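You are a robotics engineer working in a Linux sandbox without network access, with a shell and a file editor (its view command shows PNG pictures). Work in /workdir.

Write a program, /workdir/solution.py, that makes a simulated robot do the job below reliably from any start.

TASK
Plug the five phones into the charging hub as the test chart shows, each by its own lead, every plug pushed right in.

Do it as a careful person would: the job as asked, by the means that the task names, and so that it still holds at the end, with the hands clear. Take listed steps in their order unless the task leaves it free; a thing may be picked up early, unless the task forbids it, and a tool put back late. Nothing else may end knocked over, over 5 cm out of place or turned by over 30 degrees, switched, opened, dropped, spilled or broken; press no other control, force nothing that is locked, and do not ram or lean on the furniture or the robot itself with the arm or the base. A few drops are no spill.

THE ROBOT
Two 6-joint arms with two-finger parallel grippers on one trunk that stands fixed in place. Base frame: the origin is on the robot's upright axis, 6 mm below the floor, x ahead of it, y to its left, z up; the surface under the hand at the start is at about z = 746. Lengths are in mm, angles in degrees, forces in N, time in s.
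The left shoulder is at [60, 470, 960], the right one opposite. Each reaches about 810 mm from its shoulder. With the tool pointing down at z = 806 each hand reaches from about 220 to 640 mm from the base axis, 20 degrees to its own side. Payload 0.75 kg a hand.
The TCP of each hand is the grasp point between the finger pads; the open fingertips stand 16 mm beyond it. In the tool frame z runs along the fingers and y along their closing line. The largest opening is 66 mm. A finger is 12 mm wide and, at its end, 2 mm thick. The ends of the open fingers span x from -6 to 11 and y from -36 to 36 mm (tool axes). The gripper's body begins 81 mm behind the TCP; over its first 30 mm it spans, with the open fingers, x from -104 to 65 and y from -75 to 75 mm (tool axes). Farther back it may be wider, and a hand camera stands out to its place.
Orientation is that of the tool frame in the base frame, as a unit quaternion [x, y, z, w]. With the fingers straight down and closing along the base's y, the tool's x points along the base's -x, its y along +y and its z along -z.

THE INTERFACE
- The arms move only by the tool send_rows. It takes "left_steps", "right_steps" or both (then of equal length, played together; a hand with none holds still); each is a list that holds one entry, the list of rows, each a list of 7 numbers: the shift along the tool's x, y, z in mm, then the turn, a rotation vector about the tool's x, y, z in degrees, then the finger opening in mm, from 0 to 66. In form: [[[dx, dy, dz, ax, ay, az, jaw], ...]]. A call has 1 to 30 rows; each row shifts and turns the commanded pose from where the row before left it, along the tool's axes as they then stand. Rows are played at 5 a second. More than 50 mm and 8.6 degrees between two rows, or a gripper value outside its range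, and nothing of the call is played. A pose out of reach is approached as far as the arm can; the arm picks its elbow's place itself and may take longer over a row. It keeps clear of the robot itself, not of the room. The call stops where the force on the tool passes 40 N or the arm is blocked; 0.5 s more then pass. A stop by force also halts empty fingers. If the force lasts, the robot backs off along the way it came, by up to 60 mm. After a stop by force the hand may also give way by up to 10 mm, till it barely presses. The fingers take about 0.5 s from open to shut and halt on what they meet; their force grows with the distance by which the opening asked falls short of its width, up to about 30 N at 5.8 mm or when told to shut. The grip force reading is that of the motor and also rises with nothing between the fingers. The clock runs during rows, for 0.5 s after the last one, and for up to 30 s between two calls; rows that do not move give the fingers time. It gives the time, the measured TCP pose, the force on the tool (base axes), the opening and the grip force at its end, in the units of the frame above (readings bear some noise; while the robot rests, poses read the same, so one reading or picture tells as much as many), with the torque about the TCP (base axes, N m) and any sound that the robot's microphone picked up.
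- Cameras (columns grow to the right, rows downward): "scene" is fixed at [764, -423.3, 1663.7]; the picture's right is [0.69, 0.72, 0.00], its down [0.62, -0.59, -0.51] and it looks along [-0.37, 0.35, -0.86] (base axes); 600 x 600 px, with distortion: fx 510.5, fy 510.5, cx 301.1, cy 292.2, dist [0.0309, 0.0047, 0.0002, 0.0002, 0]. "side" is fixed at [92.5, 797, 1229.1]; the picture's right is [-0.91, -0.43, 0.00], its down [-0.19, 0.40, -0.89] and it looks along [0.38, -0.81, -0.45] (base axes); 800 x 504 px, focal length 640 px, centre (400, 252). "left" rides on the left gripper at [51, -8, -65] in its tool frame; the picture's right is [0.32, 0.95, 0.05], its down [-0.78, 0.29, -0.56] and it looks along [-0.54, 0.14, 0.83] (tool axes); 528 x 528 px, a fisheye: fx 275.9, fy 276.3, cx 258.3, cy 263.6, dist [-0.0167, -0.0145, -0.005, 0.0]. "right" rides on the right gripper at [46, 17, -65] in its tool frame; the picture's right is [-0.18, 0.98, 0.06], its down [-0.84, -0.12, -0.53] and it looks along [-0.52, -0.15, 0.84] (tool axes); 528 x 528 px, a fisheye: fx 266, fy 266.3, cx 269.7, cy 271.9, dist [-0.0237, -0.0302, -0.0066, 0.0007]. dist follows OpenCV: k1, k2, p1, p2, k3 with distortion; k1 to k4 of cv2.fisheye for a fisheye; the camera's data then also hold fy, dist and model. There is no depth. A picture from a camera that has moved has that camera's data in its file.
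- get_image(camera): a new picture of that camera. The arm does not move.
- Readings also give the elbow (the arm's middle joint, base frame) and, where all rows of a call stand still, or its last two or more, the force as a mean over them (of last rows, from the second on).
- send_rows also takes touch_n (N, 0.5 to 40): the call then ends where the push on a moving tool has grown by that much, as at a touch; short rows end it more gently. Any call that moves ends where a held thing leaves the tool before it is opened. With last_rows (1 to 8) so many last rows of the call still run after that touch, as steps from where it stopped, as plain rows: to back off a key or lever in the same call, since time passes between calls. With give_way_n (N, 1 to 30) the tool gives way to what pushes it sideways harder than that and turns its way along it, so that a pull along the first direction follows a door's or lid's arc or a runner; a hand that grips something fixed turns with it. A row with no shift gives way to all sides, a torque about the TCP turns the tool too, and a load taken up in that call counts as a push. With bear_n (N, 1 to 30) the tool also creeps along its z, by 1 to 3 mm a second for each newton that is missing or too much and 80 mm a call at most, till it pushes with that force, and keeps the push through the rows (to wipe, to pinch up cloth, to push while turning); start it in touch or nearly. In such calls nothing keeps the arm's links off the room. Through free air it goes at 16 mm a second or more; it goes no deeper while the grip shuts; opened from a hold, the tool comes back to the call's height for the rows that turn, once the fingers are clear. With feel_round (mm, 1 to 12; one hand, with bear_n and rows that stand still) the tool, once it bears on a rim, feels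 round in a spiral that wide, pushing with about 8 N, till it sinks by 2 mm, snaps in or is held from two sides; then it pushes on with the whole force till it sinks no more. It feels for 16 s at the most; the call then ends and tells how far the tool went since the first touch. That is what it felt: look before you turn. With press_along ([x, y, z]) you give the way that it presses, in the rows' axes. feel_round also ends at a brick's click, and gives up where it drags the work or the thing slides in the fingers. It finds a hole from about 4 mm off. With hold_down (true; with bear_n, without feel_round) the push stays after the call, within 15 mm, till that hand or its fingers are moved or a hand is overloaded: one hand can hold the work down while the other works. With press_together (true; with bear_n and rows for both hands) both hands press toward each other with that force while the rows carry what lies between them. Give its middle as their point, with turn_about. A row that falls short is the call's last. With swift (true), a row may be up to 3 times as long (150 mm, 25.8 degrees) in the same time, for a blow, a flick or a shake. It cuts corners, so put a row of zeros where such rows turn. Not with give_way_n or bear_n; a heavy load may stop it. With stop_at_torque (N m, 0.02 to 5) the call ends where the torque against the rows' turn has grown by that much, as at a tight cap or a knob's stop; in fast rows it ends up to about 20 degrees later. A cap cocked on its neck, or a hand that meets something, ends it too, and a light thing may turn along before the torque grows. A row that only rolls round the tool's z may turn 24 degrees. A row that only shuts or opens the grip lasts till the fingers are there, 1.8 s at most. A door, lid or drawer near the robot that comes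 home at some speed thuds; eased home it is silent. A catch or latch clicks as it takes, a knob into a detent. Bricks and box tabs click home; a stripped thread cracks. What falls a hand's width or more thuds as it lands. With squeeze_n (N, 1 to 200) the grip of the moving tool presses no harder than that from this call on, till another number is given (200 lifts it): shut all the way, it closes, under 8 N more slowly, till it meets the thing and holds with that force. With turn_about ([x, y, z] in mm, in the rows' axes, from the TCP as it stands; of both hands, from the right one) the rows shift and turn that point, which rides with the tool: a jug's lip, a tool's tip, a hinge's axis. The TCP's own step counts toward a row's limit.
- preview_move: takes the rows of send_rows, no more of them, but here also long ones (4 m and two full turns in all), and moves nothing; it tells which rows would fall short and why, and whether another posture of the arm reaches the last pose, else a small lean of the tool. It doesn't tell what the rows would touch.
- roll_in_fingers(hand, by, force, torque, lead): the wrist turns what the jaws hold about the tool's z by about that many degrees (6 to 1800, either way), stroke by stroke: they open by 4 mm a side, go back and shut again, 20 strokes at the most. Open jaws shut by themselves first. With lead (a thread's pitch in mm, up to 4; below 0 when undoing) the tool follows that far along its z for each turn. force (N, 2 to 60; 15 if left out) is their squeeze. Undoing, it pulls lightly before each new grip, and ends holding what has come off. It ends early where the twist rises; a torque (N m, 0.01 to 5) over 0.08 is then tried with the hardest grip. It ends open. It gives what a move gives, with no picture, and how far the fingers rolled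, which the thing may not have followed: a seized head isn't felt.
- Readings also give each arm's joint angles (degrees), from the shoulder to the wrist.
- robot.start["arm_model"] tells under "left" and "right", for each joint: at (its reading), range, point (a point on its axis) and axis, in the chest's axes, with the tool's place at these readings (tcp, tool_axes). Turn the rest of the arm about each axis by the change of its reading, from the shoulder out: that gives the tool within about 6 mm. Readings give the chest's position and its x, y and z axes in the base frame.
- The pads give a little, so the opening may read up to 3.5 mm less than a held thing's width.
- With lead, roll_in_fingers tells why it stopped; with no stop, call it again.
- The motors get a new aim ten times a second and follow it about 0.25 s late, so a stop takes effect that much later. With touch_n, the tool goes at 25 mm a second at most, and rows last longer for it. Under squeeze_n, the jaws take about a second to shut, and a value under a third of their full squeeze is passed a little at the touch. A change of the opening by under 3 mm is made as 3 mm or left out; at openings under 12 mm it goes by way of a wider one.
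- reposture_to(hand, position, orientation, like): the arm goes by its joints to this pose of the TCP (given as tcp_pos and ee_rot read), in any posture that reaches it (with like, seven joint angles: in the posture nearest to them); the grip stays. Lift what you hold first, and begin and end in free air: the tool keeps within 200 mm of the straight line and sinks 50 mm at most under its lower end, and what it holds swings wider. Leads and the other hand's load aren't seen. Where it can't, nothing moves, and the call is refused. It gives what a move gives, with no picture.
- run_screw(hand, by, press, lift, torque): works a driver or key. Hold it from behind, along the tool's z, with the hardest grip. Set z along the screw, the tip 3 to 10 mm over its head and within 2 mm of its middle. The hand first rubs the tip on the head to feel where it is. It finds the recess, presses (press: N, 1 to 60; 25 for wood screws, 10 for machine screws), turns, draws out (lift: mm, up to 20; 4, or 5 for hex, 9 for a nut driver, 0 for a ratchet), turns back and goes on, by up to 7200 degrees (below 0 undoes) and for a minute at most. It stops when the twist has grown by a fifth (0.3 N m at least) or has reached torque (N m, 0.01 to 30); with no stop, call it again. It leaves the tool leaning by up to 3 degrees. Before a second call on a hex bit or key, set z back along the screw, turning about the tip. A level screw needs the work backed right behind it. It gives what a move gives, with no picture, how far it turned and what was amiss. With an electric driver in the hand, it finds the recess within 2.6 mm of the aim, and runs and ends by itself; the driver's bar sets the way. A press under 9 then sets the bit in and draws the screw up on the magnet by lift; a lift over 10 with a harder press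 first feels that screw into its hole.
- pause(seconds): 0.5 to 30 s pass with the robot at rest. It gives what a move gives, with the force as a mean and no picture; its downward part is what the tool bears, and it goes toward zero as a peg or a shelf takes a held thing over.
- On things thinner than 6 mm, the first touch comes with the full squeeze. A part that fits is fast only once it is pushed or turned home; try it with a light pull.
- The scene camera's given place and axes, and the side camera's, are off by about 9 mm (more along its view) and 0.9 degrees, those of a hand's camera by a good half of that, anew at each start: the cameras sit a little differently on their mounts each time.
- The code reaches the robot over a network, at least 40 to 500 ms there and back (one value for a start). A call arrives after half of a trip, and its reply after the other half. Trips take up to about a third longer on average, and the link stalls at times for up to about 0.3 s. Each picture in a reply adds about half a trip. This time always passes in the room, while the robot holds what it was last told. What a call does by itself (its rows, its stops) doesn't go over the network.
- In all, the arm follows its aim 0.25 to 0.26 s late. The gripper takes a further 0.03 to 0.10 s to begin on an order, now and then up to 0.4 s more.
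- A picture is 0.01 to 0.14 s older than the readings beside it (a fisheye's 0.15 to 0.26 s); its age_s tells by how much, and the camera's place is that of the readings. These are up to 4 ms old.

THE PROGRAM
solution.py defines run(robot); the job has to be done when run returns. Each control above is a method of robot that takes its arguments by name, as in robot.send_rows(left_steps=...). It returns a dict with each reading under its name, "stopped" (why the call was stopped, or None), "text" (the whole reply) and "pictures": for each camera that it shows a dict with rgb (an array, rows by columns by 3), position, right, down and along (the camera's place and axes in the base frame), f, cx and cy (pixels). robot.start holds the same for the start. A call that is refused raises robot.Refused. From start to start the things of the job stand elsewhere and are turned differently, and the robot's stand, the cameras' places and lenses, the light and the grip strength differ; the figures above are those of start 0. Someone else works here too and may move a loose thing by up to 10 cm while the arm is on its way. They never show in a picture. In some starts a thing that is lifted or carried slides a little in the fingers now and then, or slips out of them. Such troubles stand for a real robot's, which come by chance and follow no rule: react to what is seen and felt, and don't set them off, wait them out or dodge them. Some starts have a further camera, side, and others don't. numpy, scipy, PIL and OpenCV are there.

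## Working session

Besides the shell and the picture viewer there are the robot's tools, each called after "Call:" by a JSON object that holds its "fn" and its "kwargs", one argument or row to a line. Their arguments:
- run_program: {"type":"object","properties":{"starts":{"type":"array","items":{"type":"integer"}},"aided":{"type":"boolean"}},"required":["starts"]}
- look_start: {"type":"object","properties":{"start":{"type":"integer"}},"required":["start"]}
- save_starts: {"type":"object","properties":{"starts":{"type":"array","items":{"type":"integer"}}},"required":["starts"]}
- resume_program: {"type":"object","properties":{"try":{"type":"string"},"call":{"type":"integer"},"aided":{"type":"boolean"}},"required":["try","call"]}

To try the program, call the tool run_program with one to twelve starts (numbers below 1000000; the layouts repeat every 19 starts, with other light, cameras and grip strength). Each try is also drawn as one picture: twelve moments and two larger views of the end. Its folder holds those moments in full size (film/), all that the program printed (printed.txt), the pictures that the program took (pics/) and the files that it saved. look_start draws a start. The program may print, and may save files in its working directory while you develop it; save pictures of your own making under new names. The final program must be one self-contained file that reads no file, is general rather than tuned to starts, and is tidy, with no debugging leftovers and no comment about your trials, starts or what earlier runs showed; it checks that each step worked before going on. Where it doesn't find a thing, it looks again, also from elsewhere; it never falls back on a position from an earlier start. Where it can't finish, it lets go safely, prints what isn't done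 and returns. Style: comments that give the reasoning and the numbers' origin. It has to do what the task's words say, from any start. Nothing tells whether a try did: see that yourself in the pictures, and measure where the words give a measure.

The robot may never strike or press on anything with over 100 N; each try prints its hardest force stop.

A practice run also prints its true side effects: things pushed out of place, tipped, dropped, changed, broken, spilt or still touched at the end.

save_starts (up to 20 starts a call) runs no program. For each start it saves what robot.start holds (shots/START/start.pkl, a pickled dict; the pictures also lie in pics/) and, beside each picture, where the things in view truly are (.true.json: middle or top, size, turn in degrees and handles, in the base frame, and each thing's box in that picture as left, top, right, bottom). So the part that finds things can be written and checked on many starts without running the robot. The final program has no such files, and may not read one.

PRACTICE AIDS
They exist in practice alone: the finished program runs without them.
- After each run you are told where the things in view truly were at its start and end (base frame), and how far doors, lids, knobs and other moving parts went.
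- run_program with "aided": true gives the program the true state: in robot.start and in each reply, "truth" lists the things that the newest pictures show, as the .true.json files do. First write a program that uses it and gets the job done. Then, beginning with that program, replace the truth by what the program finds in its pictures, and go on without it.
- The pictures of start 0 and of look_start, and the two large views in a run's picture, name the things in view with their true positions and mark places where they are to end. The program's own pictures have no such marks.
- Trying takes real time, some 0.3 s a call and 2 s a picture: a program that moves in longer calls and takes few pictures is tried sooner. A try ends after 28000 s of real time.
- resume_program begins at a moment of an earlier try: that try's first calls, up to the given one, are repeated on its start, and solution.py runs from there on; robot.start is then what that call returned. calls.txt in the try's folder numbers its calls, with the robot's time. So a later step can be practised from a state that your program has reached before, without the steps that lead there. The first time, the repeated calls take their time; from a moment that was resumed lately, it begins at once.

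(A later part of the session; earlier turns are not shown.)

```bash
cd /workdir && ls && wc -l src/*.py && cat build.sh sm.sh lg.sh && cat src/00_head.py src/10_arm.py
```

```text
__pycache__
build.sh
dev
lg.sh
pics
runs
shots
sm.sh
solution.py
src
start0
tools
v
   85 src/00_head.py
  290 src/10_arm.py
  285 src/20_view.py
  200 src/30_ports.py
   70 src/40_chart.py
  269 src/50_plugs.py
  162 src/60_looking.py
  501 src/70_job.py
 1862 total
#!/bin/bash
# usage: build.sh [extra files...]  -> development build;  build.sh final -> final program
cd /workdir
if [ "$1" = final ]; then cat src/*.py | grep -v '#DBG' > solution.py; else cat src/*.py "$@" dev/harness.py > solution.py; fi
python3 -m py_compile solution.py
#!/bin/bash
# summary of runs: sm.sh 019
for d in /workdir/runs/$1*; do echo "## $(basename $d) $(tail -1 $d/out.txt | cut -c1-150)"; grep -E "Trying|Stopping|ROBOT|REFUSED|Trace|NOTE" $d/out.txt | grep -v "\['heard: snap'" | sed -E 's/ [0-9]+s cpu[0-9]+//; s/Trying again: //' | cut -c1-120 | head -${2:-12}; done
#!/bin/bash
# lg.sh run from to [pattern]
awk -v a=$2 -v b=$3 '{n=substr($1,2)+0} n>=a && n<=b' /workdir/runs/$1/out.txt | grep -E "${4:-.}" | grep -v snapshot | sed -E 's/ [0-9]+s cpu[0-9]+//; s/ +/ /g; s/array//g; s/\[ /[/g; s/ \]/]/g' | cut -c1-${5:-170}
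"""Plug five phones into the charging hub as the test chart shows."""
import collections
import functools
import itertools

import cv2
import numpy as np
from scipy import special
from scipy.optimize import least_squares, linear_sum_assignment
from scipy.spatial import ConvexHull
from scipy.spatial.transform import Rotation

cv2.setNumThreads(1)


class Trouble(Exception):
    """A step did not work; the message says which."""


# ---------------------------------------------------------------- geometry

UP = np.array([0.0, 0.0, 1.0])
CORNERS = np.array(list(itertools.product((-0.5, 0.5), repeat=3)))


def turn(vector):
    """Rotation matrix of a rotation vector (radians)."""
    return cv2.Rodrigues(np.asarray(vector, float))[0]


def turn_vector(matrix):
    return Rotation.from_matrix(matrix).as_rotvec()


def heading(yaw):
    """Level frame whose x points `yaw` radians left of the base's x."""
    return turn(UP * yaw)


def tool_axes(yaw, lean, roll=0.0):
    """Fingers down, closing across the heading, then leaned so that they point ahead along it (radians)."""
    return heading(yaw) @ turn([roll, 0, 0]) @ turn([0, -lean, 0]) @ np.diag([-1.0, 1.0, -1.0])


def wrap(angle):
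    return (angle + np.pi) % (2 * np.pi) - np.pi


def unit(vector):
    return vector / np.linalg.norm(vector, axis=-1, keepdims=True)


def cross(a, b):
    """np.cross without its overhead, which would dominate the kinematics."""
    return a[..., [1, 2, 0]] * b[..., [2, 0, 1]] - a[..., [2, 0, 1]] * b[..., [1, 2, 0]]


def blur(image, sigma):
    return cv2.GaussianBlur(image, (0, 0), sigma)


def masked_blur(image, mask, sigma):
    """Local mean over the masked pixels alone."""
    weight = blur(mask, sigma) + 1e-4
    if image.ndim == 3:
        return blur(image * mask[..., None], sigma) / weight[..., None]
    return blur(image * mask, sigma) / weight


def peak(score):
    """Sub-pixel (row, column) of a map's maximum, its value and its weakest curvature; None on the border."""
    i, j = np.unravel_index(score.argmax(), score.shape)
    if not (0 < i < score.shape[0] - 1 and 0 < j < score.shape[1] - 1):
        return None
    s = score[i - 1:i + 2, j - 1:j + 2].tolist()
    gi, gj = (s[2][1] - s[0][1]) / 2, (s[1][2] - s[1][0]) / 2
    a, c = 2 * s[1][1] - s[2][1] - s[0][1], 2 * s[1][1] - s[1][2] - s[1][0]
    b = (s[2][0] + s[0][2] - s[2][2] - s[0][0]) / 4
    det = a * c - b * b
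    if det <= 1e-12:
        return np.array([i, j], float), s[1][1], 0.0
    shift = np.clip([(c * gi - b * gj) / det, (a * gj - b * gi) / det], -1, 1)
    return shift + [i, j], s[1][1], (a + c) / 2 - np.hypot((a - c) / 2, b)


# ---------------------------------------------------------------- the arms

JOINTS = [0, 1, 3, 4, 5, 6]     # the third of the seven readings is a joint that this arm lacks
JAW_OPEN = 66.0
# Corners of a finger in the tool frame, y counted from its pad; traced from the hand cameras' pictures.
FINGER = np.array([[x, y, 16.0] for x in (8.3, -2.3) for y in (0, 2)]
                  + [[x, y, -52.0] for x in (30, -25) for y in (6, 26)] + [[-25, y, -85.0] for y in (6, 45)])
STIFFNESS = np.array([78.0, 270, 250, 52, 80, 20])      # of the joints, N m a radian; measured by pressing
MOST_BEND = 0.12        # radians; with a joint 7.5 degrees off its order, the robot takes the arm to be blocked

# What calibration finds for an arm, and how far each part is expected to be off (radians, mm, pixels).
ZEROS, MOUNT_SHIFT, MOUNT_TURN, FLEX, BASE_SHIFT, BASE_TILT, LENS = (
    slice(0, 6), slice(6, 9), slice(9, 12), slice(12, 18), slice(18, 21), slice(21, 23), slice(23, 26))
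ERROR_SPREAD = np.r_[[0.02] * 3, [0.05] * 3, [5.0] * 3, [0.008] * 3, [0.001] * 3, [0.005] * 3,
                     [1.5] * 3, [0.005] * 2, 0.003, 1.0, 1.0]


class Chain:
    """One arm's kinematics: as the motors read it, and as it truly stands once calibrated."""

    def __init__(self, start, side):
        model = start["arm_model"][side]
        chest, axes = np.array(start["chest position"]), np.array(start["chest axes"])
        self.at = np.radians(model["at"])[JOINTS]
        self.range = np.radians(model["range"])[JOINTS]
        self.points = np.array(model["point"])[JOINTS] @ axes + chest
        self.axes = unit(np.array(model["axis"])[JOINTS] @ axes)
        self.tcp = np.array(model["tcp"]) @ axes + chest
        self.tool = Rotation.from_matrix((np.array(model["tool_axes"]) @ axes).T).as_matrix()
        eye, eye_axes = picture_pose(start["pictures"][side])
        self.given_mount = self.tool.T @ (eye - self.tcp), self.tool.T @ eye_axes
        self.errors = np.zeros(len(ERROR_SPREAD))

    def links(self, q):
        """TCP, tool axes, and each joint's axis and a point on it."""
        R, shift = np.eye(3), np.zeros(3)
        axes, points = np.empty((6, 3)), np.empty((6, 3))
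        for j in range(6):
            axes[j], points[j] = R @ self.axes[j], R @ self.points[j] + shift
            R = R @ turn(self.axes[j] * (q[j] - self.at[j]))
            shift = points[j] - R @ self.points[j]
        return R @ self.tcp + shift, R @ self.tool, axes, points

    def jacobian(self, q, point=None):
        tcp, _, axes, points = self.links(q)
        return np.vstack([cross(axes, (tcp if point is None else point) - points).T, axes.T])

    def weight(self, q):
        """Torque of gravity on each joint (N m), with rough masses: only its pattern matters, its size is fitted."""
        tcp, _, axes, points = self.links(q)
        torque = np.zeros(6)
        for kg, place, last in ((0.8, 0.3 * points[1] + 0.7 * points[2], 2), (0.75, points[3], 3),
                                (0.9, 0.58 * points[4] + 0.42 * tcp, 5)):
            torque[:last] -= kg * 9.81e-3 * cross(axes, place - points)[:last, 2]
        return torque

    def solve(self, p, R, q):
        """Motor angles near q at which the pose is read; None where there are none."""
        q = np.array(q, float)
        for _ in range(30):
            tcp, tool, axes, points = self.links(q)
            J = np.vstack([cross(axes, tcp - points).T, axes.T * 200])
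            miss = np.r_[p - tcp, cv2.Rodrigues(R @ tool.T)[0].ravel() * 200]
            if miss @ miss < 1e-4:
                return q
            step = np.linalg.solve(J.T @ J + np.eye(6), J.T @ miss)
            q += step * min(1.0, 0.4 / np.abs(step).max())
            q[2] = max(q[2], 0.22)      # the elbow is straight at 11 degrees; never go through that
        return None

    def true_pose(self, q):
        e = self.errors
        tcp, tool, _, points = self.links(q + e[ZEROS] + e[FLEX] * self.weight(q))
        tilt = turn([*e[BASE_TILT], 0])
        return points[1] + tilt @ (tcp - points[1]) + e[BASE_SHIFT], tilt @ tool

    def true_solve(self, p, R, q):
        """Motor angles at which the tool truly has this pose; None where there are none."""
        e = self.errors
        tilt, shoulder = turn([*e[BASE_TILT], 0]), self.points[1]
        bent = self.solve(shoulder + tilt.T @ (p - e[BASE_SHIFT] - shoulder), tilt.T @ R, q + e[ZEROS])
        return None if bent is None else bent - e[ZEROS] - e[FLEX] * self.weight(bent - e[ZEROS])

    def mount(self):
        """The camera's true place and axes in the tool frame."""
        return (self.given_mount[0] + self.errors[MOUNT_SHIFT],
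                turn(self.errors[MOUNT_TURN]) @ self.given_mount[1])

    def postures(self, p, R):
        """The motor angles, wrist bent one way and the other, at which the tool truly has this pose."""
        upper, fore = self.points[2] - self.points[1], self.points[4] - self.points[2]
        wrist = p - R[:, 2] * np.linalg.norm(self.tcp - self.points[4]) - self.points[1]
        a, b, d = np.linalg.norm([upper, fore, wrist], axis=1)
        if not 100 < d < a + b:
            return []
        upper, fore, line = (np.arctan2(np.hypot(v[0], v[1]), v[2]) for v in (upper, fore, wrist))
        shoulder = line - np.arccos((a * a + d * d - b * b) / (2 * a * d)) - upper
        elbow = line + np.arccos((b * b + d * d - a * a) / (2 * b * d)) - fore - shoulder
        q = np.array([np.arctan2(wrist[1], wrist[0]) * self.axes[0, 2], self.at[1] + shoulder, self.at[2] + elbow, 0, 0, 0])
        _, tool, axes, _ = self.links(q)
        M, senses = tool.T @ R, np.sign((axes[3:] * tool.T[[2, 1, 2]]).sum(1))
        found = []
        for way in (1, -1):
            q[3:] = senses * [np.arctan2(way * M[1, 2], way * M[0, 2]), way * np.arccos(np.clip(M[2, 2], -1, 1)),
                              np.arctan2(way * M[2, 1], -way * M[2, 0])]
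            found.append(self.true_solve(p, R, q - self.errors[ZEROS]))
        return [q for q in found if q is not None and self.margin(q) > 1.5]

    def margin(self, q):
        return np.degrees(min((q - self.range[:, 0]).min(), (self.range[:, 1] - q).min()))

    def room(self, p, R):
        """Degrees left to the nearest joint stop, straight elbow or straight wrist; below 0 if out of reach."""
        # The elbow counts half: it turns twice as far as the shoulder for the same reach.
        return max((min(self.margin(q), (np.degrees(q[2]) - 24) / 2, abs(np.degrees(q[4])) - 4)
                    for q in self.postures(p, R)), default=-90.0)


class Arm:
    """Moves one hand to true poses.

    Each joint is a spring with dry friction: it rests `sag` from its order and starts to move only once the
    order is a further `band` away. Both are learned from the moves themselves and added to every order.
    """

    def __init__(self, robot, side):
        self.robot, self.side = robot, side
        self.sign = 1.0 if side == "left" else -1.0
        self.chain = Chain(robot.start, side)
        self.lens = Lens(robot.start["pictures"][side])
        self.snaps = 0                  # how many have been heard
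        self.take_reading(robot.start)
        self.order = self.q.copy()
        self.jaw = JAW_OPEN
        self.way = np.zeros(6)          # the side of its friction band on which each joint's order lies
        self.trim = np.zeros(6)         # what the fitted lag missed at the present posture
        self.lags = [[] for _ in range(6)]
        self.lag_fit = self.first_lag_fit()

    @staticmethod
    def first_lag_fit():
        """Per joint: offset, sag per N m, band, band per N m; sizes typical of this kind of arm."""
        return np.radians([[0, 0, 0.25, 0], [0, -0.14, 0.2, 0.05], [0, -0.18, 0.2, 0.06],
                           [0, -0.5, 0.15, 0], [0, -0.4, 0.12, 0], [0, 0, 0.3, 0]])

    def take_reading(self, reply):
        """The joint angles come in tenths of a degree (1 mm at the hand); the TCP reading sharpens them."""
        self.reply = reply
        self.snaps += "snap" in reply.get("text", "")
        q = np.radians(reply[self.side + "_joint angles"])[JOINTS]
        tcp, tool, _, _ = self.chain.links(q)
        read = Rotation.from_quat(reply[self.side + "_ee_rot"]).as_matrix()
        weight = np.array([20.0] * 3 + [1000.0] * 3)
        miss = np.r_[reply[self.side + "_tcp_pos"] - tcp, turn_vector(read @ tool.T)] * weight
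        J = self.chain.jacobian(q) * weight[:, None]
        self.q = q + np.linalg.solve(J.T @ J + np.eye(6) * 1e6, J.T @ miss)
        self.p, self.R = self.chain.true_pose(self.q)
        self.width = reply[self.side + "_width"]
        self.force = np.array(reply.get(self.side + "_mean force", reply[self.side + "_wrist_force"]))

    def lag(self, q, way):
        """How far the order must lie from q to bring each joint there, moving in the sense `way`."""
        load = self.chain.weight(q)
        return (self.lag_fit * np.c_[np.ones(6), load, way, way * np.abs(load)]).sum(1)

    def at_ease(self):
        """The order under which the arm stays where it is and presses on nothing."""
        return self.q + self.lag(self.q, np.zeros(6))

    def learn_lag(self, moved):
        load = self.chain.weight(self.q)
        prior = np.diag([0.05, 4.0, 0.5, 25.0])
        for j in np.flatnonzero(moved):
            self.lags[j].append([1, load[j], self.way[j], self.way[j] * abs(load[j]), self.order[j] - self.q[j]])
            rows = np.array(self.lags[j][-120:])
            A, b = rows[:, :4], rows[:, 4]
            self.lag_fit[j] = np.linalg.solve(A.T @ A + prior, A.T @ b + prior @ self.first_lag_fit()[j])

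    def rows(self, orders):
        """Rows that take the ordered pose through these joint orders, split where one would be too long."""
        rows = []
        for order in orders:
            p0, R0 = self.chain.links(self.order)[:2]
            p1, R1 = self.chain.links(order)[:2]
            twist = turn_vector(R0.T @ R1)
            parts = int(max(np.linalg.norm(p1 - p0) / 49, np.degrees(np.linalg.norm(twist)) / 8.4)) + 1
            for k in range(parts):
                shift = (R0 @ turn(twist * k / parts)).T @ (p1 - p0) / parts
                rows.append([float(v) for v in (*shift, *np.degrees(twist / parts), self.jaw)])
            self.order = np.array(order)
        return rows

    def play(self, orders, **options):
        rows = self.rows(orders)
        for k in range(0, len(rows), 30):
            self.take_reading(self.robot.send_rows(**{self.side + "_steps": [rows[k:k + 30]]}, **options))
            if self.reply["stopped"] or "out of reach" in self.reply["text"]:
                why = self.reply["stopped"] or "out of reach"
                self.regain()
                raise Trouble(f"the {self.side} arm was stopped ({why})")

    def regain(self):
        """At the start and after a stop the robot's order is unknown; reposture_to sets it to a known pose."""
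        order = self.at_ease()
        p, R = self.chain.links(order)[:2]
        like = np.insert(np.degrees(order), 2, 0.0)
        try:
            self.take_reading(self.robot.reposture_to(hand=self.side, position=p.tolist(), like=like.tolist(),
                                                      orientation=Rotation.from_matrix(R).as_quat().tolist()))
        except self.robot.Refused:
            pass
        self.order, self.way = order, np.zeros(6)

    def path(self, points, R, step=30.0):
        """Joint angles that lead the TCP in straight lines through the points and leave the tool with axes R.

        On the way the wrist's joints just turn evenly. Holding the tool's axes to a course instead would whip
        the forearm round whenever the wrist comes near to straight.
        """
        def effort(q):
            return abs(q[3] - self.q[3]) + 4 * max(0.0, abs(q[3]) - 1.7)

        goal = min(self.chain.postures(np.asarray(points[-1], float), R), key=effort, default=None)
        if goal is None:
            raise Trouble(f"the {self.side} arm does not reach {np.round(points[-1])}")
        corners = np.array([self.p, *points], float)
        lengths = np.linalg.norm(np.diff(corners, axis=0), axis=1) + 1e-6
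        turning = lengths.copy()
        if len(lengths) > 2:            # rise and descend with hardly any turning
            turning[[0, -1]] *= 0.15
        shares = np.r_[0, np.cumsum(turning)] / turning.sum()
        low, high = self.chain.range[:3, 0] + [0.04, 0.04, 0.35], self.chain.range[:3, 1] - 0.04
        path = []
        for k, length in enumerate(lengths):
            swing = np.degrees(np.abs(goal - self.q).max()) * (shares[k + 1] - shares[k])
            for part in np.linspace(0, 1, int(max(length / step, swing / 7)) + 2)[1:]:
                q = self.q + (goal - self.q) * (shares[k] + part * (shares[k + 1] - shares[k]))
                for _ in range(3):
                    J = self.chain.jacobian(q)[:3, :3]
                    miss = corners[k] + part * (corners[k + 1] - corners[k]) - self.chain.true_pose(q)[0]
                    q[:3] = np.clip(q[:3] + np.linalg.solve(J.T @ J + 100 * np.eye(3), J.T @ miss), low, high)
                path.append(q)
        return path[:-1] + [goal]

    def move(self, p, R, step=30.0):
        self.follow(self.path([p], R, step))

    def follow(self, path):
        """Go through joint angles in free air."""
        if len(path) > 2:               # ease into the end, so that no joint coasts past it
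            path[-1:] = [path[-2] + (path[-1] - path[-2]) * share for share in (0.6, 0.9, 1.0)]
        orders, before, run = [], self.q, np.zeros(6)
        for q in path:
            change = q - before
            run = np.where(change * run < 0, 0, run) + change
            self.way = np.clip(self.way + change / np.radians(0.1), -1, 1)
            self.trim *= np.exp(-np.abs(change).max() / np.radians(15))
            orders.append(q + self.lag(q, self.way) + self.trim)
            before = q
        self.play(orders + orders[-1:])
        moved = (np.abs(run) > np.radians(0.5)) & (np.abs(path[-1] - self.q) < np.radians(2.0))
        self.learn_lag(moved)
        missed = self.order - self.q - self.lag(self.q, self.way)
        self.trim += 0.6 * moved * (missed - self.trim)

    def press(self, p, R, point, loads, lead):
        """Bend the joints' springs so that a point of the tool exerts these loads (force and torque) in turn.

        `lead` is how far the order lay ahead of the joints as they came this way through free air.
        """
        q = self.chain.true_solve(p, R, self.q)
        if q is None:
            raise Trouble(f"the {self.side} arm is at the end of its reach")
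        J = self.chain.jacobian(self.q + self.chain.errors[ZEROS], self.p + self.R @ point)
        J[:3] /= 1000
        orders = self.q + np.clip(q - self.q + lead + loads @ J / STIFFNESS, -MOST_BEND, MOST_BEND)
        self.play([(self.order + orders[0]) / 2, *orders])

    def relax(self):
        self.way = np.zeros(6)
        self.play([(self.order + self.at_ease()) / 2, self.at_ease()])

    def grip(self, jaw, rows=3, **options):
        self.jaw = float(jaw)
        self.play([self.order] * rows, **options)

    def look(self):
        return View(self, self.robot.get_image(camera=self.side)["pictures"][self.side])
```

```bash
cd /workdir && cat src/70_job.py
```

```text
# ---------------------------------------------------------------- the job

STANDOFF = 22.0     # a plug is lined up this far in front of its port
# Where to try next after meeting the rim (across, up). A nose goes in from up to about 1 mm off.
RETRIES = [(0, 0), (0, 0), (0, 1.2), (0, -1.2), (1.4, 0), (-1.4, 0), (1.3, 1.8), (-1.3, -1.8), (-1.3, 1.8), (1.3, -1.8)]


# One round of wiggling for each newton of push: force ahead, left and up, and torque about the upright (N m).
WIGGLE = np.array([[1, 0.3 * y, 0.35 * z, 0, 0, 0.025 * z] for y, z in
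                   [(1, 0), (1, 1), (0, 1), (-1, 1), (-1, 0), (-1, -1), (0, -1), (1, -1), (0, 0), (0, 0)]])


class Plug:
    """One end of a lead and the port it belongs in."""

    def __init__(self, colour, shape, port):
        self.colour, self.hue, self.shape, self.port = colour, HUES[colour], shape, port
        self.name = f"the {shape.kind} {colour} plug"
        self.mate = self.centre = self.shade = None
        self.yaw, self.seated, self.dragged = 0.0, False, False
        self.failures = self.rolls = 0

    def seated_centre(self):
        return self.port.centre - self.port.axes[:, 0] * self.shape.length / 2

    def likeness(self, sighting):
        """How well a sighting suits this plug by outline, shade and place; below 0 it is something else."""
        gain = (sighting.fits[self.shape].overlap - 0.52) / 0.02
        gain -= (np.log(sighting.shade / self.shade) / (0.15 if self.hue == "white" else 0.35)) ** 2
        if self.centre is not None:
            gain -= min(np.linalg.norm(sighting.centre - self.centre) / (120 if self.dragged else 50), 3.0) ** 2
        return gain

    def seen_as(self, sighting):
        _, self.centre, self.yaw = sighting.fits[self.shape]
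        self.dragged = False


def pair_up(plugs, sightings):
    """Which sighting is which plug, for those that have one."""
    gains = np.array([[max(plug.likeness(one), 0.0) for one in sightings] for plug in plugs])
    return {plugs[i]: sightings[j] for i, j in zip(*linear_sum_assignment(-gains)) if gains[i, j] > 0}


def strongest(sightings, count):
    """The places where most pictures agree on a plug, each with its best fits and its median shade."""
    places = []
    while sightings and len(places) < count:
        groups = [[other for other in sightings if np.linalg.norm(other.centre - one.centre) < 10] for one in sightings]
        group = max(groups, key=lambda group: sum((one.overlap - 0.5) ** 3 for one in group))
        fits = {shape: max((one.fits[shape] for one in group), key=lambda fit: fit.overlap) for shape in group[0].fits}
        places.append(Sighting(fits, np.median([one.shade for one in group])))
        sightings = [one for one in sightings if one not in group]
    return [place for place in places if place.overlap > 0.64]


class Job(Workshop):
    def __init__(self, robot):
        super().__init__(robot)
        self.plugs, self.shapes = [], []
        self.hold = None

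    # -------- finding plugs

    def on_bench(self, point):
        return np.r_[point[:2], self.bench.z + LYING]

    def plan(self, view, centre, reach):
        seated = [plug.seated_centre() + (CORNERS * [50, 24, 14]) @ plug.port.axes.T for plug in self.plugs if plug.seated]
        return Plan(view, self.on_bench(centre), reach, self.station.solids() + seated)

    def look_down(self, target, yaw, distance):
        """From as steeply above as can be, and along `yaw` if possible, so that a plug hides nothing beside it."""
        for farther, leans in ((0, (-10, 0)), (50, (-10, 0)), (0, (10, 20)), (50, (10, 20, 30, 40))):
            radial = [np.arctan2(*(target - arm.chain.points[1])[1::-1]) for arm in self.arms]
            view = self.look_at(target, distance + farther, 15, [yaw, yaw / 2, 0.0] + sorted(radial, key=abs), leans)
            if view:
                return view
        return None

    def sweep(self, first):
        """Pictures that between them cover the bench round the station, the nearest to `first` first."""
        spots = [self.station.at(x, side * y, LYING) for side in (1, -1) for x, y in
                 ((-110, 60), (-90, 200), (10, 210), (-50, 350), (80, 300), (190, 300), (60, 440), (200, 440), (120, 560))]
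        for spot in sorted(spots, key=lambda spot: np.linalg.norm(spot - first)):
            view = abs(spot[1]) < 560 and self.look_down(spot, 0.0, 230)
            if view:
                yield self.plan(view, spot, 170)

    def take_stock(self):
        """Find all ten plugs while they lie free. Of two colourless ones the brighter is the white one."""
        white = np.mean([arm.lens.white[1] / arm.lens.wood[1] for arm in self.arms])
        for plug in self.plugs:
            plug.shade = 1.05 * white * LEAD_COLOURS[plug.colour][1]
        plans = (self.plan(view, view.eye + 200 * view.axes[:, 2], 220) for view in self.bench.views[:2 * len(SURVEY)])
        further = self.sweep(self.station.at(200, 0, 0))
        sightings, found = {hue: [] for hue in HUES.values()}, {}
        while plans:
            for plan in plans:
                for hue, seen in sightings.items():
                    seen += plan.sightings(self.shapes, hue)
            found = {}
            for hue, seen in sightings.items():
                alike = [plug for plug in self.plugs if plug.hue == hue]
                found |= pair_up(alike, strongest(seen, len(alike)))
            plans = list(itertools.islice(further, len(found) < len(self.plugs)))
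        for plug, sighting in found.items():
            print('stock', plug.name, sighting.centre, round(sighting.overlap, 2), round(float(sighting.shade / plug.shade), 2))  #DBG
            plug.seen_as(sighting)
            plug.shade = sighting.shade

    def spot(self, plug, plan):
        """Note where this picture shows the plug and those like it; False if it does not show this one."""
        sightings = plan.sightings(self.shapes, plug.hue)
        found = pair_up([other for other in self.plugs if other.hue == plug.hue and not other.seated], sightings)
        print('spot', plug in found, [(*(round(f.overlap, 2) for f in o.fits.values()), round(float(o.shade / plug.shade), 2), *o.centre[:2].round().tolist(), round(np.degrees(o.fits[plug.shape].yaw))) for o in sightings])  #DBG
        for other, sighting in found.items():
            if other is plug or sighting.overlap > 0.7:
                other.seen_as(sighting)
        return plug in found

    def find(self, plug):
        """A fresh picture from right above the plug, wherever it lies now."""
        further = self.sweep(plug.port.centre if plug.centre is None else plug.centre)
        while True:
            for turned in (0.0, 0.0, 0.6) if plug.centre is not None else ():
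                target, roughly = plug.centre, plug.dragged
                view = self.look_down(target, *((0.0, 230) if roughly else (plug.yaw + turned, 165)))
                plan = view and self.plan(view, target, 180)
                if not (plan and self.spot(plug, plan)):
                    break
                if np.linalg.norm(plug.centre - target) < 30 and not roughly:
                    return plan
            if not any(self.spot(plug, plan) for plan in further):
                raise Trouble(f"{plug.name} was not found")

    # -------- planning

    def grasp(self, arm, shape, centre, yaw, lean, twist=0, roll=0):
        """Tool pose that takes a lying plug by its sides with the fingertips on the bench, and the hold it gives.

        Angles in degrees. Closing, the fingers turn the plug through a small `twist` or `roll`.
        """
        R = tool_axes(yaw + np.radians(twist), np.radians(lean), np.radians(roll))
        tips = (FINGER[:4] + [0, shape.width / 2 + 3, 0])
        tips = np.r_[tips, tips * [1, -1, 1]] @ R.T
        p = np.r_[centre[:2] - tips.mean(0)[:2], centre[2] - LYING - tips[:, 2].min()]
        middle = (centre + (shape.height / 2 - LYING) * UP - p) @ R * [1, 0, 1]
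        return p, R, Hold(arm, shape, middle, tool_axes(np.pi * (abs(twist) > 90), np.radians(lean)).T)

    def room_at_port(self, hold, port):
        """The arm's room for pushing the plug in as it is held; below 0 if that cannot be done."""
        poses = [hold.at_port(port, [x, 0, 0]) for x in (-STANDOFF, hold.shape.nose + 4)]
        fingertip = ((FINGER[:4] - hold.centre) @ hold.axes)[:, 0].max()
        lean = np.degrees(np.arctan2(hold.axes[2, 0], -hold.axes[0, 0]))
        if not 8 < lean < 48 or fingertip > hold.shape.length / 2 - 2 or self.clearance(*poses[0], 30) < 2:
            return -90.0
        return min(hold.arm.chain.room(*pose) for pose in poses)

    def merit(self, p, R, hold, lean, twist, roll):
        """How good a grasp is; below 0 if the arm does not reach or the hand would touch the station."""
        gap = min(self.clearance(p + height * UP, R, hold.shape.width + 12) for height in (0, 30))
        room = -90.0 if gap < 2 else min(hold.arm.chain.room(p + height * UP, R) for height in (0, 40))
        skew = abs((twist + 90) % 180 - 90)
        return -1.0 if room < 1.5 else 50 + min(room, 8) + min(gap, 8) - 0.2 * abs(lean - 31) - 0.6 * (skew + abs(roll))

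    def direct_grasp(self, plug):
        """The best grasp after which the same hand can push the plug in; None if there is none."""
        options = []
        for arm, lean in itertools.product(self.arms, (31, 25, 37, 19, 13)):
            room = self.room_at_port(self.grasp(arm, plug.shape, plug.centre, plug.yaw, lean)[2], plug.port)
            for twist in (0, 10, -10, 20, -20) if room > 5 else ():
                grasp = self.grasp(arm, plug.shape, plug.centre, plug.yaw, lean, twist)
                merit = self.merit(*grasp, lean, twist, 0)
                if merit > 0:
                    options.append((merit + min(room, 12), grasp))
        return max(options, key=lambda option: option[0], default=(0, None))[1]

    def resting_places(self, plug, hold, roll=0):
        """Where this hand can lay the plug so that a direct grasp follows, the handiest first.

        Gives the plug's middle and yaw there and the tool's pose, which may be rolled about the plug (degrees).
        """
        bend = plug.centre - 200 * heading(plug.yaw)[:, 0]     # the cable will trail toward about here
        options = []
        for x, y, yaw in itertools.product(range(270, 600, 30), range(-450, 430, 30), np.radians(range(-75, 76, 25))):
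            centre = self.on_bench([x, y])
            local = self.station.local(centre)
            in_front = abs(local[1]) < 170 and local[0] > -85      # seated plugs stand out 45 mm from the hub
            taut = plug.mate.seated and np.linalg.norm(centre - plug.mate.port.centre) > 330
            if not in_front and not taut and self.station.clearance(centre[None]) > 55:
                trail = np.arctan2(*(centre - bend)[1::-1])
                effort = (np.linalg.norm(centre - plug.centre) + 0.7 * np.linalg.norm(centre - plug.port.centre)
                          + 40 * abs(wrap(yaw - trail)) + 25 * yaw ** 2 + max(0, 310 - x))
                options.append((effort, centre, yaw))
        takers = [(arm, lean) for arm in self.arms for lean in (31, 19)
                  if self.room_at_port(self.grasp(arm, plug.shape, plug.centre, 0.0, lean)[2], plug.port) > 5]
        for _, centre, yaw in sorted(options, key=lambda option: option[0]):
            # Rolled, the lower finger needs room to open.
            p, R = hold.tool_pose(centre + UP * (8 if roll else 1), heading(yaw) @ turn([np.radians(roll), 0, 0]))
            # The stiff cable may turn the plug once it is let go, so the next grasp needs some leeway.
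            if self.clearance(p, R, 30) > 4 and hold.arm.chain.room(p, R) > 3 and any(
                    all(self.merit(*self.grasp(arm, plug.shape, centre, yaw + turned, lean), 31, 0, 0) > 63
                        for turned in (-0.35, 0.35)) for arm, lean in takers):
                yield centre, yaw, p, R

    def fetching_grasp(self, plug):
        """The best of all grasps that can bring the plug to a resting place."""
        options = []
        for arm, lean, twist, flip, roll in itertools.product(
                self.arms, (45, 40, 30, 20, 10, 0, -10, -20, -30), (0, 13, -13, 26, -26), (0, 180), (0, 12, -12, 24, -24)):
            grasp = self.grasp(arm, plug.shape, plug.centre, plug.yaw, lean, twist + flip, roll)
            options.append((self.merit(*grasp, lean, twist, roll) - flip / 60, grasp))
        for merit, grasp in sorted(options, key=lambda option: -option[0])[:8]:
            if merit > 0 and next(self.resting_places(plug, grasp[2]), None):
                return grasp
        raise Trouble(f"{plug.name} lies out of reach")

    # -------- handling

    @staticmethod
    def finger_gaps(plug, plan):
        """How far to the plug's left and right a fingertip may come down without enclosing a neighbour."""
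        axes, gaps = heading(plug.yaw), []
        for outward in (axes[:, 1], -axes[:, 1]):
            points = plane_grid(plug.centre + (plug.shape.width / 2 + 9) * outward, outward, axes[:, 0], 6, 7, 1.0)
            bare = cv2.remap(plan.maps["wood"] + 1 - plan.known, plan.cells(points).astype(np.float32), None, cv2.INTER_LINEAR)
            free = 3 + np.r_[bare.mean(0)[1:] < 0.75, True].argmax()
            gaps.append(np.clip(free / 2 - 1, 3.0, 6.0))
        return gaps

    def pick(self, plug, grasp, plan):
        """Lift the plug; True if it is held by its edges, as it should be, False if it lay on its side."""
        p, R, hold = grasp
        arm, shape, axes = hold.arm, plug.shape, heading(plug.yaw)
        left, right = self.finger_gaps(plug, plan)
        p = p + axes[:, 1] * (left - right) / 2
        # The fingers come down shut and open only just above the plug, so that no arching cable gets between them.
        self.travel(arm, p + 24 * UP, R, height=80, jaw=1)
        below = self.plan(arm.look(), plug.centre, 0)
        middle = np.s_[Plan.HALF + 2:-Plan.HALF - 2, Plan.HALF + 2:-Plan.HALF - 2]
        print('pick', arm.side, 'gaps', left, right, 'hue', np.array([below.maps[plug.hue][middle].mean(), below.known[middle].mean()]), 'z', R[:, 2] @ axes, 'q', np.degrees(arm.q).round())  #DBG
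        if below.maps["wood"][middle].mean() > 0.7:
            raise Trouble(f"{plug.name} has been moved")
        opening = shape.width + left + right + 18 * abs(R[:, 1] @ axes[:, 0])
        arm.grip(opening, rows=1)
        aim = p.copy()
        for _ in range(3):
            arm.move(aim + 11 * UP, R, step=6)
            miss = (arm.p - p) @ axes[:, :2]
            print('   above', (arm.p - p) @ axes)  #DBG
            if abs(miss[0]) < 2.5 and abs(miss[1]) < 0.4 * min(left, right):
                break
            aim -= 0.6 * axes[:, :2] @ miss
            arm.move(aim + 22 * UP, R, step=10)
        for _ in range(3):
            aim[2] -= 1.0
            arm.move(aim, R, step=4)
            if arm.p[2] < p[2] + 1.0:
                break
        arm.grip(0, rows=5)
        print('   shut', (arm.p - p) @ axes, arm.width, round(shape.width, 1))  #DBG
        flat, on_side = (-2.4 < arm.width - size < 0.2 for size in (shape.width, shape.height))     # the pads give 1 mm
        if not (flat or on_side):
            if abs(arm.width + 1 - plug.mate.shape.width) < 1 and not plug.mate.seated:
                plug.centre, plug.mate.centre = plug.mate.centre, plug.centre       # it is the other end
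            arm.grip(max(opening, arm.width + 4))
            raise Trouble(f"{plug.name} was not gripped cleanly")
        hold.centre += (p - arm.p) @ R * [1, 0, 1]
        self.hold = hold
        arm.move(p + 35 * UP, R, step=12)
        return flat

    def carry(self, plug, p, R, height):
        """Round the front of the rack and the hub, so that the trailing cable is not laid over them."""
        arm, station, mate = self.hold.arm, self.station, plug.mate
        (_, hub), (_, rack) = station.boxes()
        here, there = station.local(arm.p), station.local(p)
        posts = [(x, side * y) for side in (1, -1) for x, y in ((5, rack[1] + 30), (-70, hub[1] + 10))]
        by = [station.at(x, y, 0) for x, y in sorted(posts, key=lambda post: post[1] * np.sign(there[1] - here[1]))
              if min(here[1], there[1]) < y < max(here[1], there[1])
              and x < here[0] + (there[0] - here[0]) * (y - here[1]) / (there[1] - here[1])]
        if not mate.seated and mate.centre is not None:
            behind = mate.centre - self.on_bench(p)
            mate.centre = self.on_bench(p) + behind * min(1.0, 400 / np.linalg.norm(behind))       # the cable's reach
            mate.dragged = True
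        self.travel(arm, p, R, height, by, step=22)
        if arm.width < 4:
            raise Trouble(f"{plug.name} slipped out of the fingers")

    def let_go(self):
        arm, self.hold = self.hold.arm, None
        arm.relax()
        arm.grip(max(arm.width + 11, 18))
        arm.move(arm.p + 15 * UP - 25 * arm.R[:, 2], arm.R, step=12)

    def put_down(self, plug):
        """On bare wood. A plug held by its faces is tilted well past its tipping point, so that it falls flat."""
        hold, arm = self.hold, self.hold.arm
        rolls = [0]
        if arm.width < plug.shape.height + 1:
            plug.rolls += 1             # the cable's twist may roll it back; then the other way is due
            rolls = np.array([48, 40, -48, -40]) * (-1) ** plug.rolls
        for roll in rolls:
            places = list(itertools.islice(self.resting_places(plug, hold, roll), 40))
            if places:
                break
        else:
            raise Trouble(f"there is no place to lay {plug.name} down")
        self.carry(plug, places[0][2] + 60 * UP, places[0][3], 70)
        view = arm.look()
        maps = hue_maps(blur(view.rgb.astype(np.float32), 0.7), view.lens)
        bare = np.where(view.unblocked(), maps["wood"] + 0.7 * maps[plug.hue], np.float32(0.8))
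        bare = [view.sample(bare, plane_grid(centre, *heading(yaw).T[:2], 30, 24, 1.0)).mean() for centre, yaw, *_ in places]
        centre, yaw, p, R = places[np.argmax(np.array(bare) - 0.001 * np.arange(len(places)))]
        print('NOTE put down', plug.name, centre, round(np.degrees(yaw)), roll, round(float(max(bare)), 2))  #DBG
        self.carry(plug, p + 12 * UP, R, 0)
        arm.move(p, R, step=6)
        plug.centre, plug.yaw = centre, yaw
        self.let_go()

    def tip_in(self, port):
        arm = self.hold.arm
        return (arm.p + arm.R @ self.hold.tip - port.centre) @ port.axes

    def line_up(self, port, across):
        """Bring the tip into the port's mouth. The joints stick, so a miss is mended by a fresh run-up."""
        hold, aim = self.hold, np.array(across, float)
        for allowed in (0.6, 0.7, 0.8, 1.0, np.inf):
            hold.arm.move(*hold.at_port(port, [-12, *aim]), step=5)
            hold.arm.move(*hold.at_port(port, [-2, *aim]), step=2.5)
            miss = self.tip_in(port)[1:] - across
            print('   lined', self.tip_in(port))  #DBG
            if np.abs(miss).max() < allowed:
                return
            aim -= 0.5 * miss

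    def bear(self, port, tip, loads, lead):
        """With the tip at this place, exert loads given in the port's axes; gives where the tip has got to."""
        hold = self.hold
        hold.arm.press(*hold.at_port(port, tip), hold.tip, (loads.reshape(-1, 3) @ port.axes.T).reshape(-1, 6), lead)
        print('   push', round(loads[0, 0]), self.tip_in(port), hold.arm.force @ port.axes, hold.arm.width)  #DBG
        return self.tip_in(port)

    def push(self, port, across):
        """Push ever harder along the port's axis; True once the plug has snapped in and goes no farther.

        The arm's friction leaves side forces of some newtons that cannot be felt but jam the nose; wiggling
        takes them through zero.
        """
        arm, home = self.hold.arm, self.hold.shape.nose
        lead, snaps = arm.order - arm.q, arm.snaps
        tip = self.bear(port, [2.5, *across], 0 * WIGGLE[-2:], lead)
        for force in (3, 6, 9, 12, 15, 18, 21, 24, 27, 30):
            depth, snapped = tip[0], arm.snaps > snaps
            inside = depth > 1.7        # the nose enters 2 to 3 mm freely
            if depth > home + 3 or np.linalg.norm(tip[1:] - across) > 4 or (force > 12 and not inside):
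                break                   # sliding in the fingers, skidding off, or against the rim
            tip = self.bear(port, tip if inside else [2.5, *across], force * WIGGLE[0 if force > 6 and not snapped else -2:], lead)
            if snapped and tip[0] - depth < 0.5:
                break
        return arm.snaps > snaps

    def withdraw(self, port):
        """Straight back out, pulling harder if the nose sticks."""
        arm = self.hold.arm
        arm.relax()
        for force in (4, 8, 12, 17, 23):
            if self.tip_in(port)[0] > 3 and arm.width > 4:
                self.bear(port, self.tip_in(port), -force * WIGGLE[-2:], arm.at_ease() - arm.q)
        arm.move(*self.hold.at_port(port, [-STANDOFF, *np.clip(self.tip_in(port)[1:], -3, 3)]), step=4)

    def insert(self, plug):
        port, arm = plug.port, self.hold.arm
        self.carry(plug, *self.hold.at_port(port, [-STANDOFF, 0, 0]), port.centre[2] - self.bench.z + 50)
        for across in RETRIES:
            measured, clarity = self.hold.measured(arm.look(), plug.hue)
            if clarity > 1.2:           # a plug in plain view gives 1.7 to 4, one behind a cable under 1
                self.hold = measured
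            elif plug.failures < 2:
                raise Trouble(f"{plug.name} cannot be made out between the fingers")
            if abs(arm.width + 1 - plug.shape.width) > 1.5 or self.room_at_port(self.hold, port) < 1.5:
                raise Trouble(f"{plug.name} has shifted in the fingers")
            self.line_up(port, across)
            snaps = arm.snaps
            try:
                self.push(port, across)
            finally:
                plug.seated = arm.snaps > snaps
            if plug.seated:
                return self.let_go()
            print('NOTE missed', plug.name, across, self.tip_in(port))  #DBG
            self.withdraw(port)
        raise Trouble(f"{plug.name} does not go into {port.name}")

    def connect(self, plug):
        """Pick the plug up and push it in; if no hand can do both, first lay it where and how one can."""
        for _ in range(5):
            plan = self.find(plug)
            direct = self.direct_grasp(plug)
            if self.pick(plug, direct or self.fetching_grasp(plug), plan) and direct:
                return self.insert(plug)
            self.put_down(plug)
        raise Trouble(f"{plug.name} does not stay where it can be taken")

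    def recover(self, plug):
        """After a mishap: lay down what is still held, and lift the hands."""
        if self.hold:
            arm = self.hold.arm
            plug.centre = self.on_bench(arm.p + arm.R @ self.hold.centre)
            plug.yaw = np.arctan2(*(arm.R @ self.hold.axes)[1::-1, 0])
            plug.dragged = arm.width < 4
            try:
                if not (plug.seated or plug.dragged):
                    if np.linalg.norm(self.tip_in(plug.port)) < 12:
                        self.withdraw(plug.port)
                    self.put_down(plug)
            finally:
                if self.hold:
                    self.let_go()
        for arm in self.arms:
            if arm.p[2] < self.bench.z + 40:
                arm.move(arm.p + 35 * UP, arm.R, step=12)

    def gap_at_port(self, plug):
        """How far a seated plug stands out of its port, by a picture; None if it is not seen there."""
        port = plug.port
        for swing in (0, 25, -25):
            view = self.look_at(plug.seated_centre(), 125, 22, port.yaw + np.radians(swing + np.array([0, 10, -10])), (0, 10, 20, 30))
            if view:
                arm = next(arm for arm in self.arms if arm.side == view.side)
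                home = Hold(arm, plug.shape, (plug.seated_centre() - view.tcp) @ view.tool, view.tool.T @ port.axes)
                seen, clarity = home.measured(view, plug.hue)
                if clarity > 1.2:
                    # A picture fixes the sight line well and the distance poorly; the port's height settles that.
                    line = view.tcp + view.tool @ seen.centre - view.eye
                    middle = view.eye + line * (port.centre[2] - view.eye[2]) / line[2]
                    print('gap', plug.name, (plug.seated_centre() - middle) @ port.axes)  #DBG
                    return (plug.seated_centre() - middle) @ port.axes[:, 0]
        return None

    # -------- the whole

    def prepare(self):
        self.calibrate()
        self.find_station()
        self.map_ports()
        self.shapes = [Shape(self.station.hub), Shape(self.station.phones)]
        for colour, *ports in self.read_wiring():
            wide, slim = (Plug(colour, shape, port) for shape, port in zip(self.shapes, ports))
            wide.mate, slim.mate = slim, wide
            self.plugs += [wide, slim]
        self.take_stock()

    def urgency(self, plug):
        """Lead by lead, as a half-plugged one arches over its neighbours, and from the middle outward."""
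        if plug.centre is None:
            return -100 - 40 * plug.failures
        side, mate = np.sign(self.station.local(plug.centre)[1]), plug.mate
        wide = plug if plug.shape.kind == "wide" else mate
        # Carried across its own other end, a plug twists the cable, which then rolls or rears up.
        across_mate = not mate.seated and mate.centre is not None and side * (
            (plug.centre - mate.centre) @ (heading(plug.yaw) + heading(mate.yaw))[:, 1]) > 0
        # A phone's cable would hang in the way to a hub port right below it.
        in_the_way = plug is not wide and any(
            abs((other.port.centre - plug.port.centre) @ plug.port.axes[:, 1]) < 20
            for other in self.plugs[::2] if not other.seated)
        return (10 * mate.seated - side * self.station.local(wide.port.centre)[1] / 50
                - 15 * (across_mate or in_the_way) - 40 * (plug.failures // 2))

    def work(self):
        while open_ends := [plug for plug in self.plugs if not plug.seated and plug.failures < 4]:
            plug = max(open_ends, key=self.urgency)
            snapshot(self); print('=====', plug.name)  #DBG
            for step in (self.connect, self.recover, self.recover):
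                try:
                    step(plug)
                    break
                except Trouble as trouble:
                    print(f"Trying again: {trouble}.")
            plug.failures += not plug.seated
        snapshot(self)  #DBG
        for plug in sorted(self.plugs, key=lambda plug: plug.port.centre[1]):
            if plug.seated:
                self.gap_at_port(plug)


def run(robot):
    job = Job(robot)
    try:
        job.prepare()
        job.work()
    except Trouble as trouble:
        print(f"Stopping: {trouble}.")
    for arm in job.arms:
        job.park(arm)
    left = [plug.name for plug in job.plugs if not plug.seated]
    if left or not job.plugs:
        print("Not plugged in: " + (", ".join(left) or "any lead") + ".")
    else:
        print("All five phones are plugged in as the chart shows.")
```

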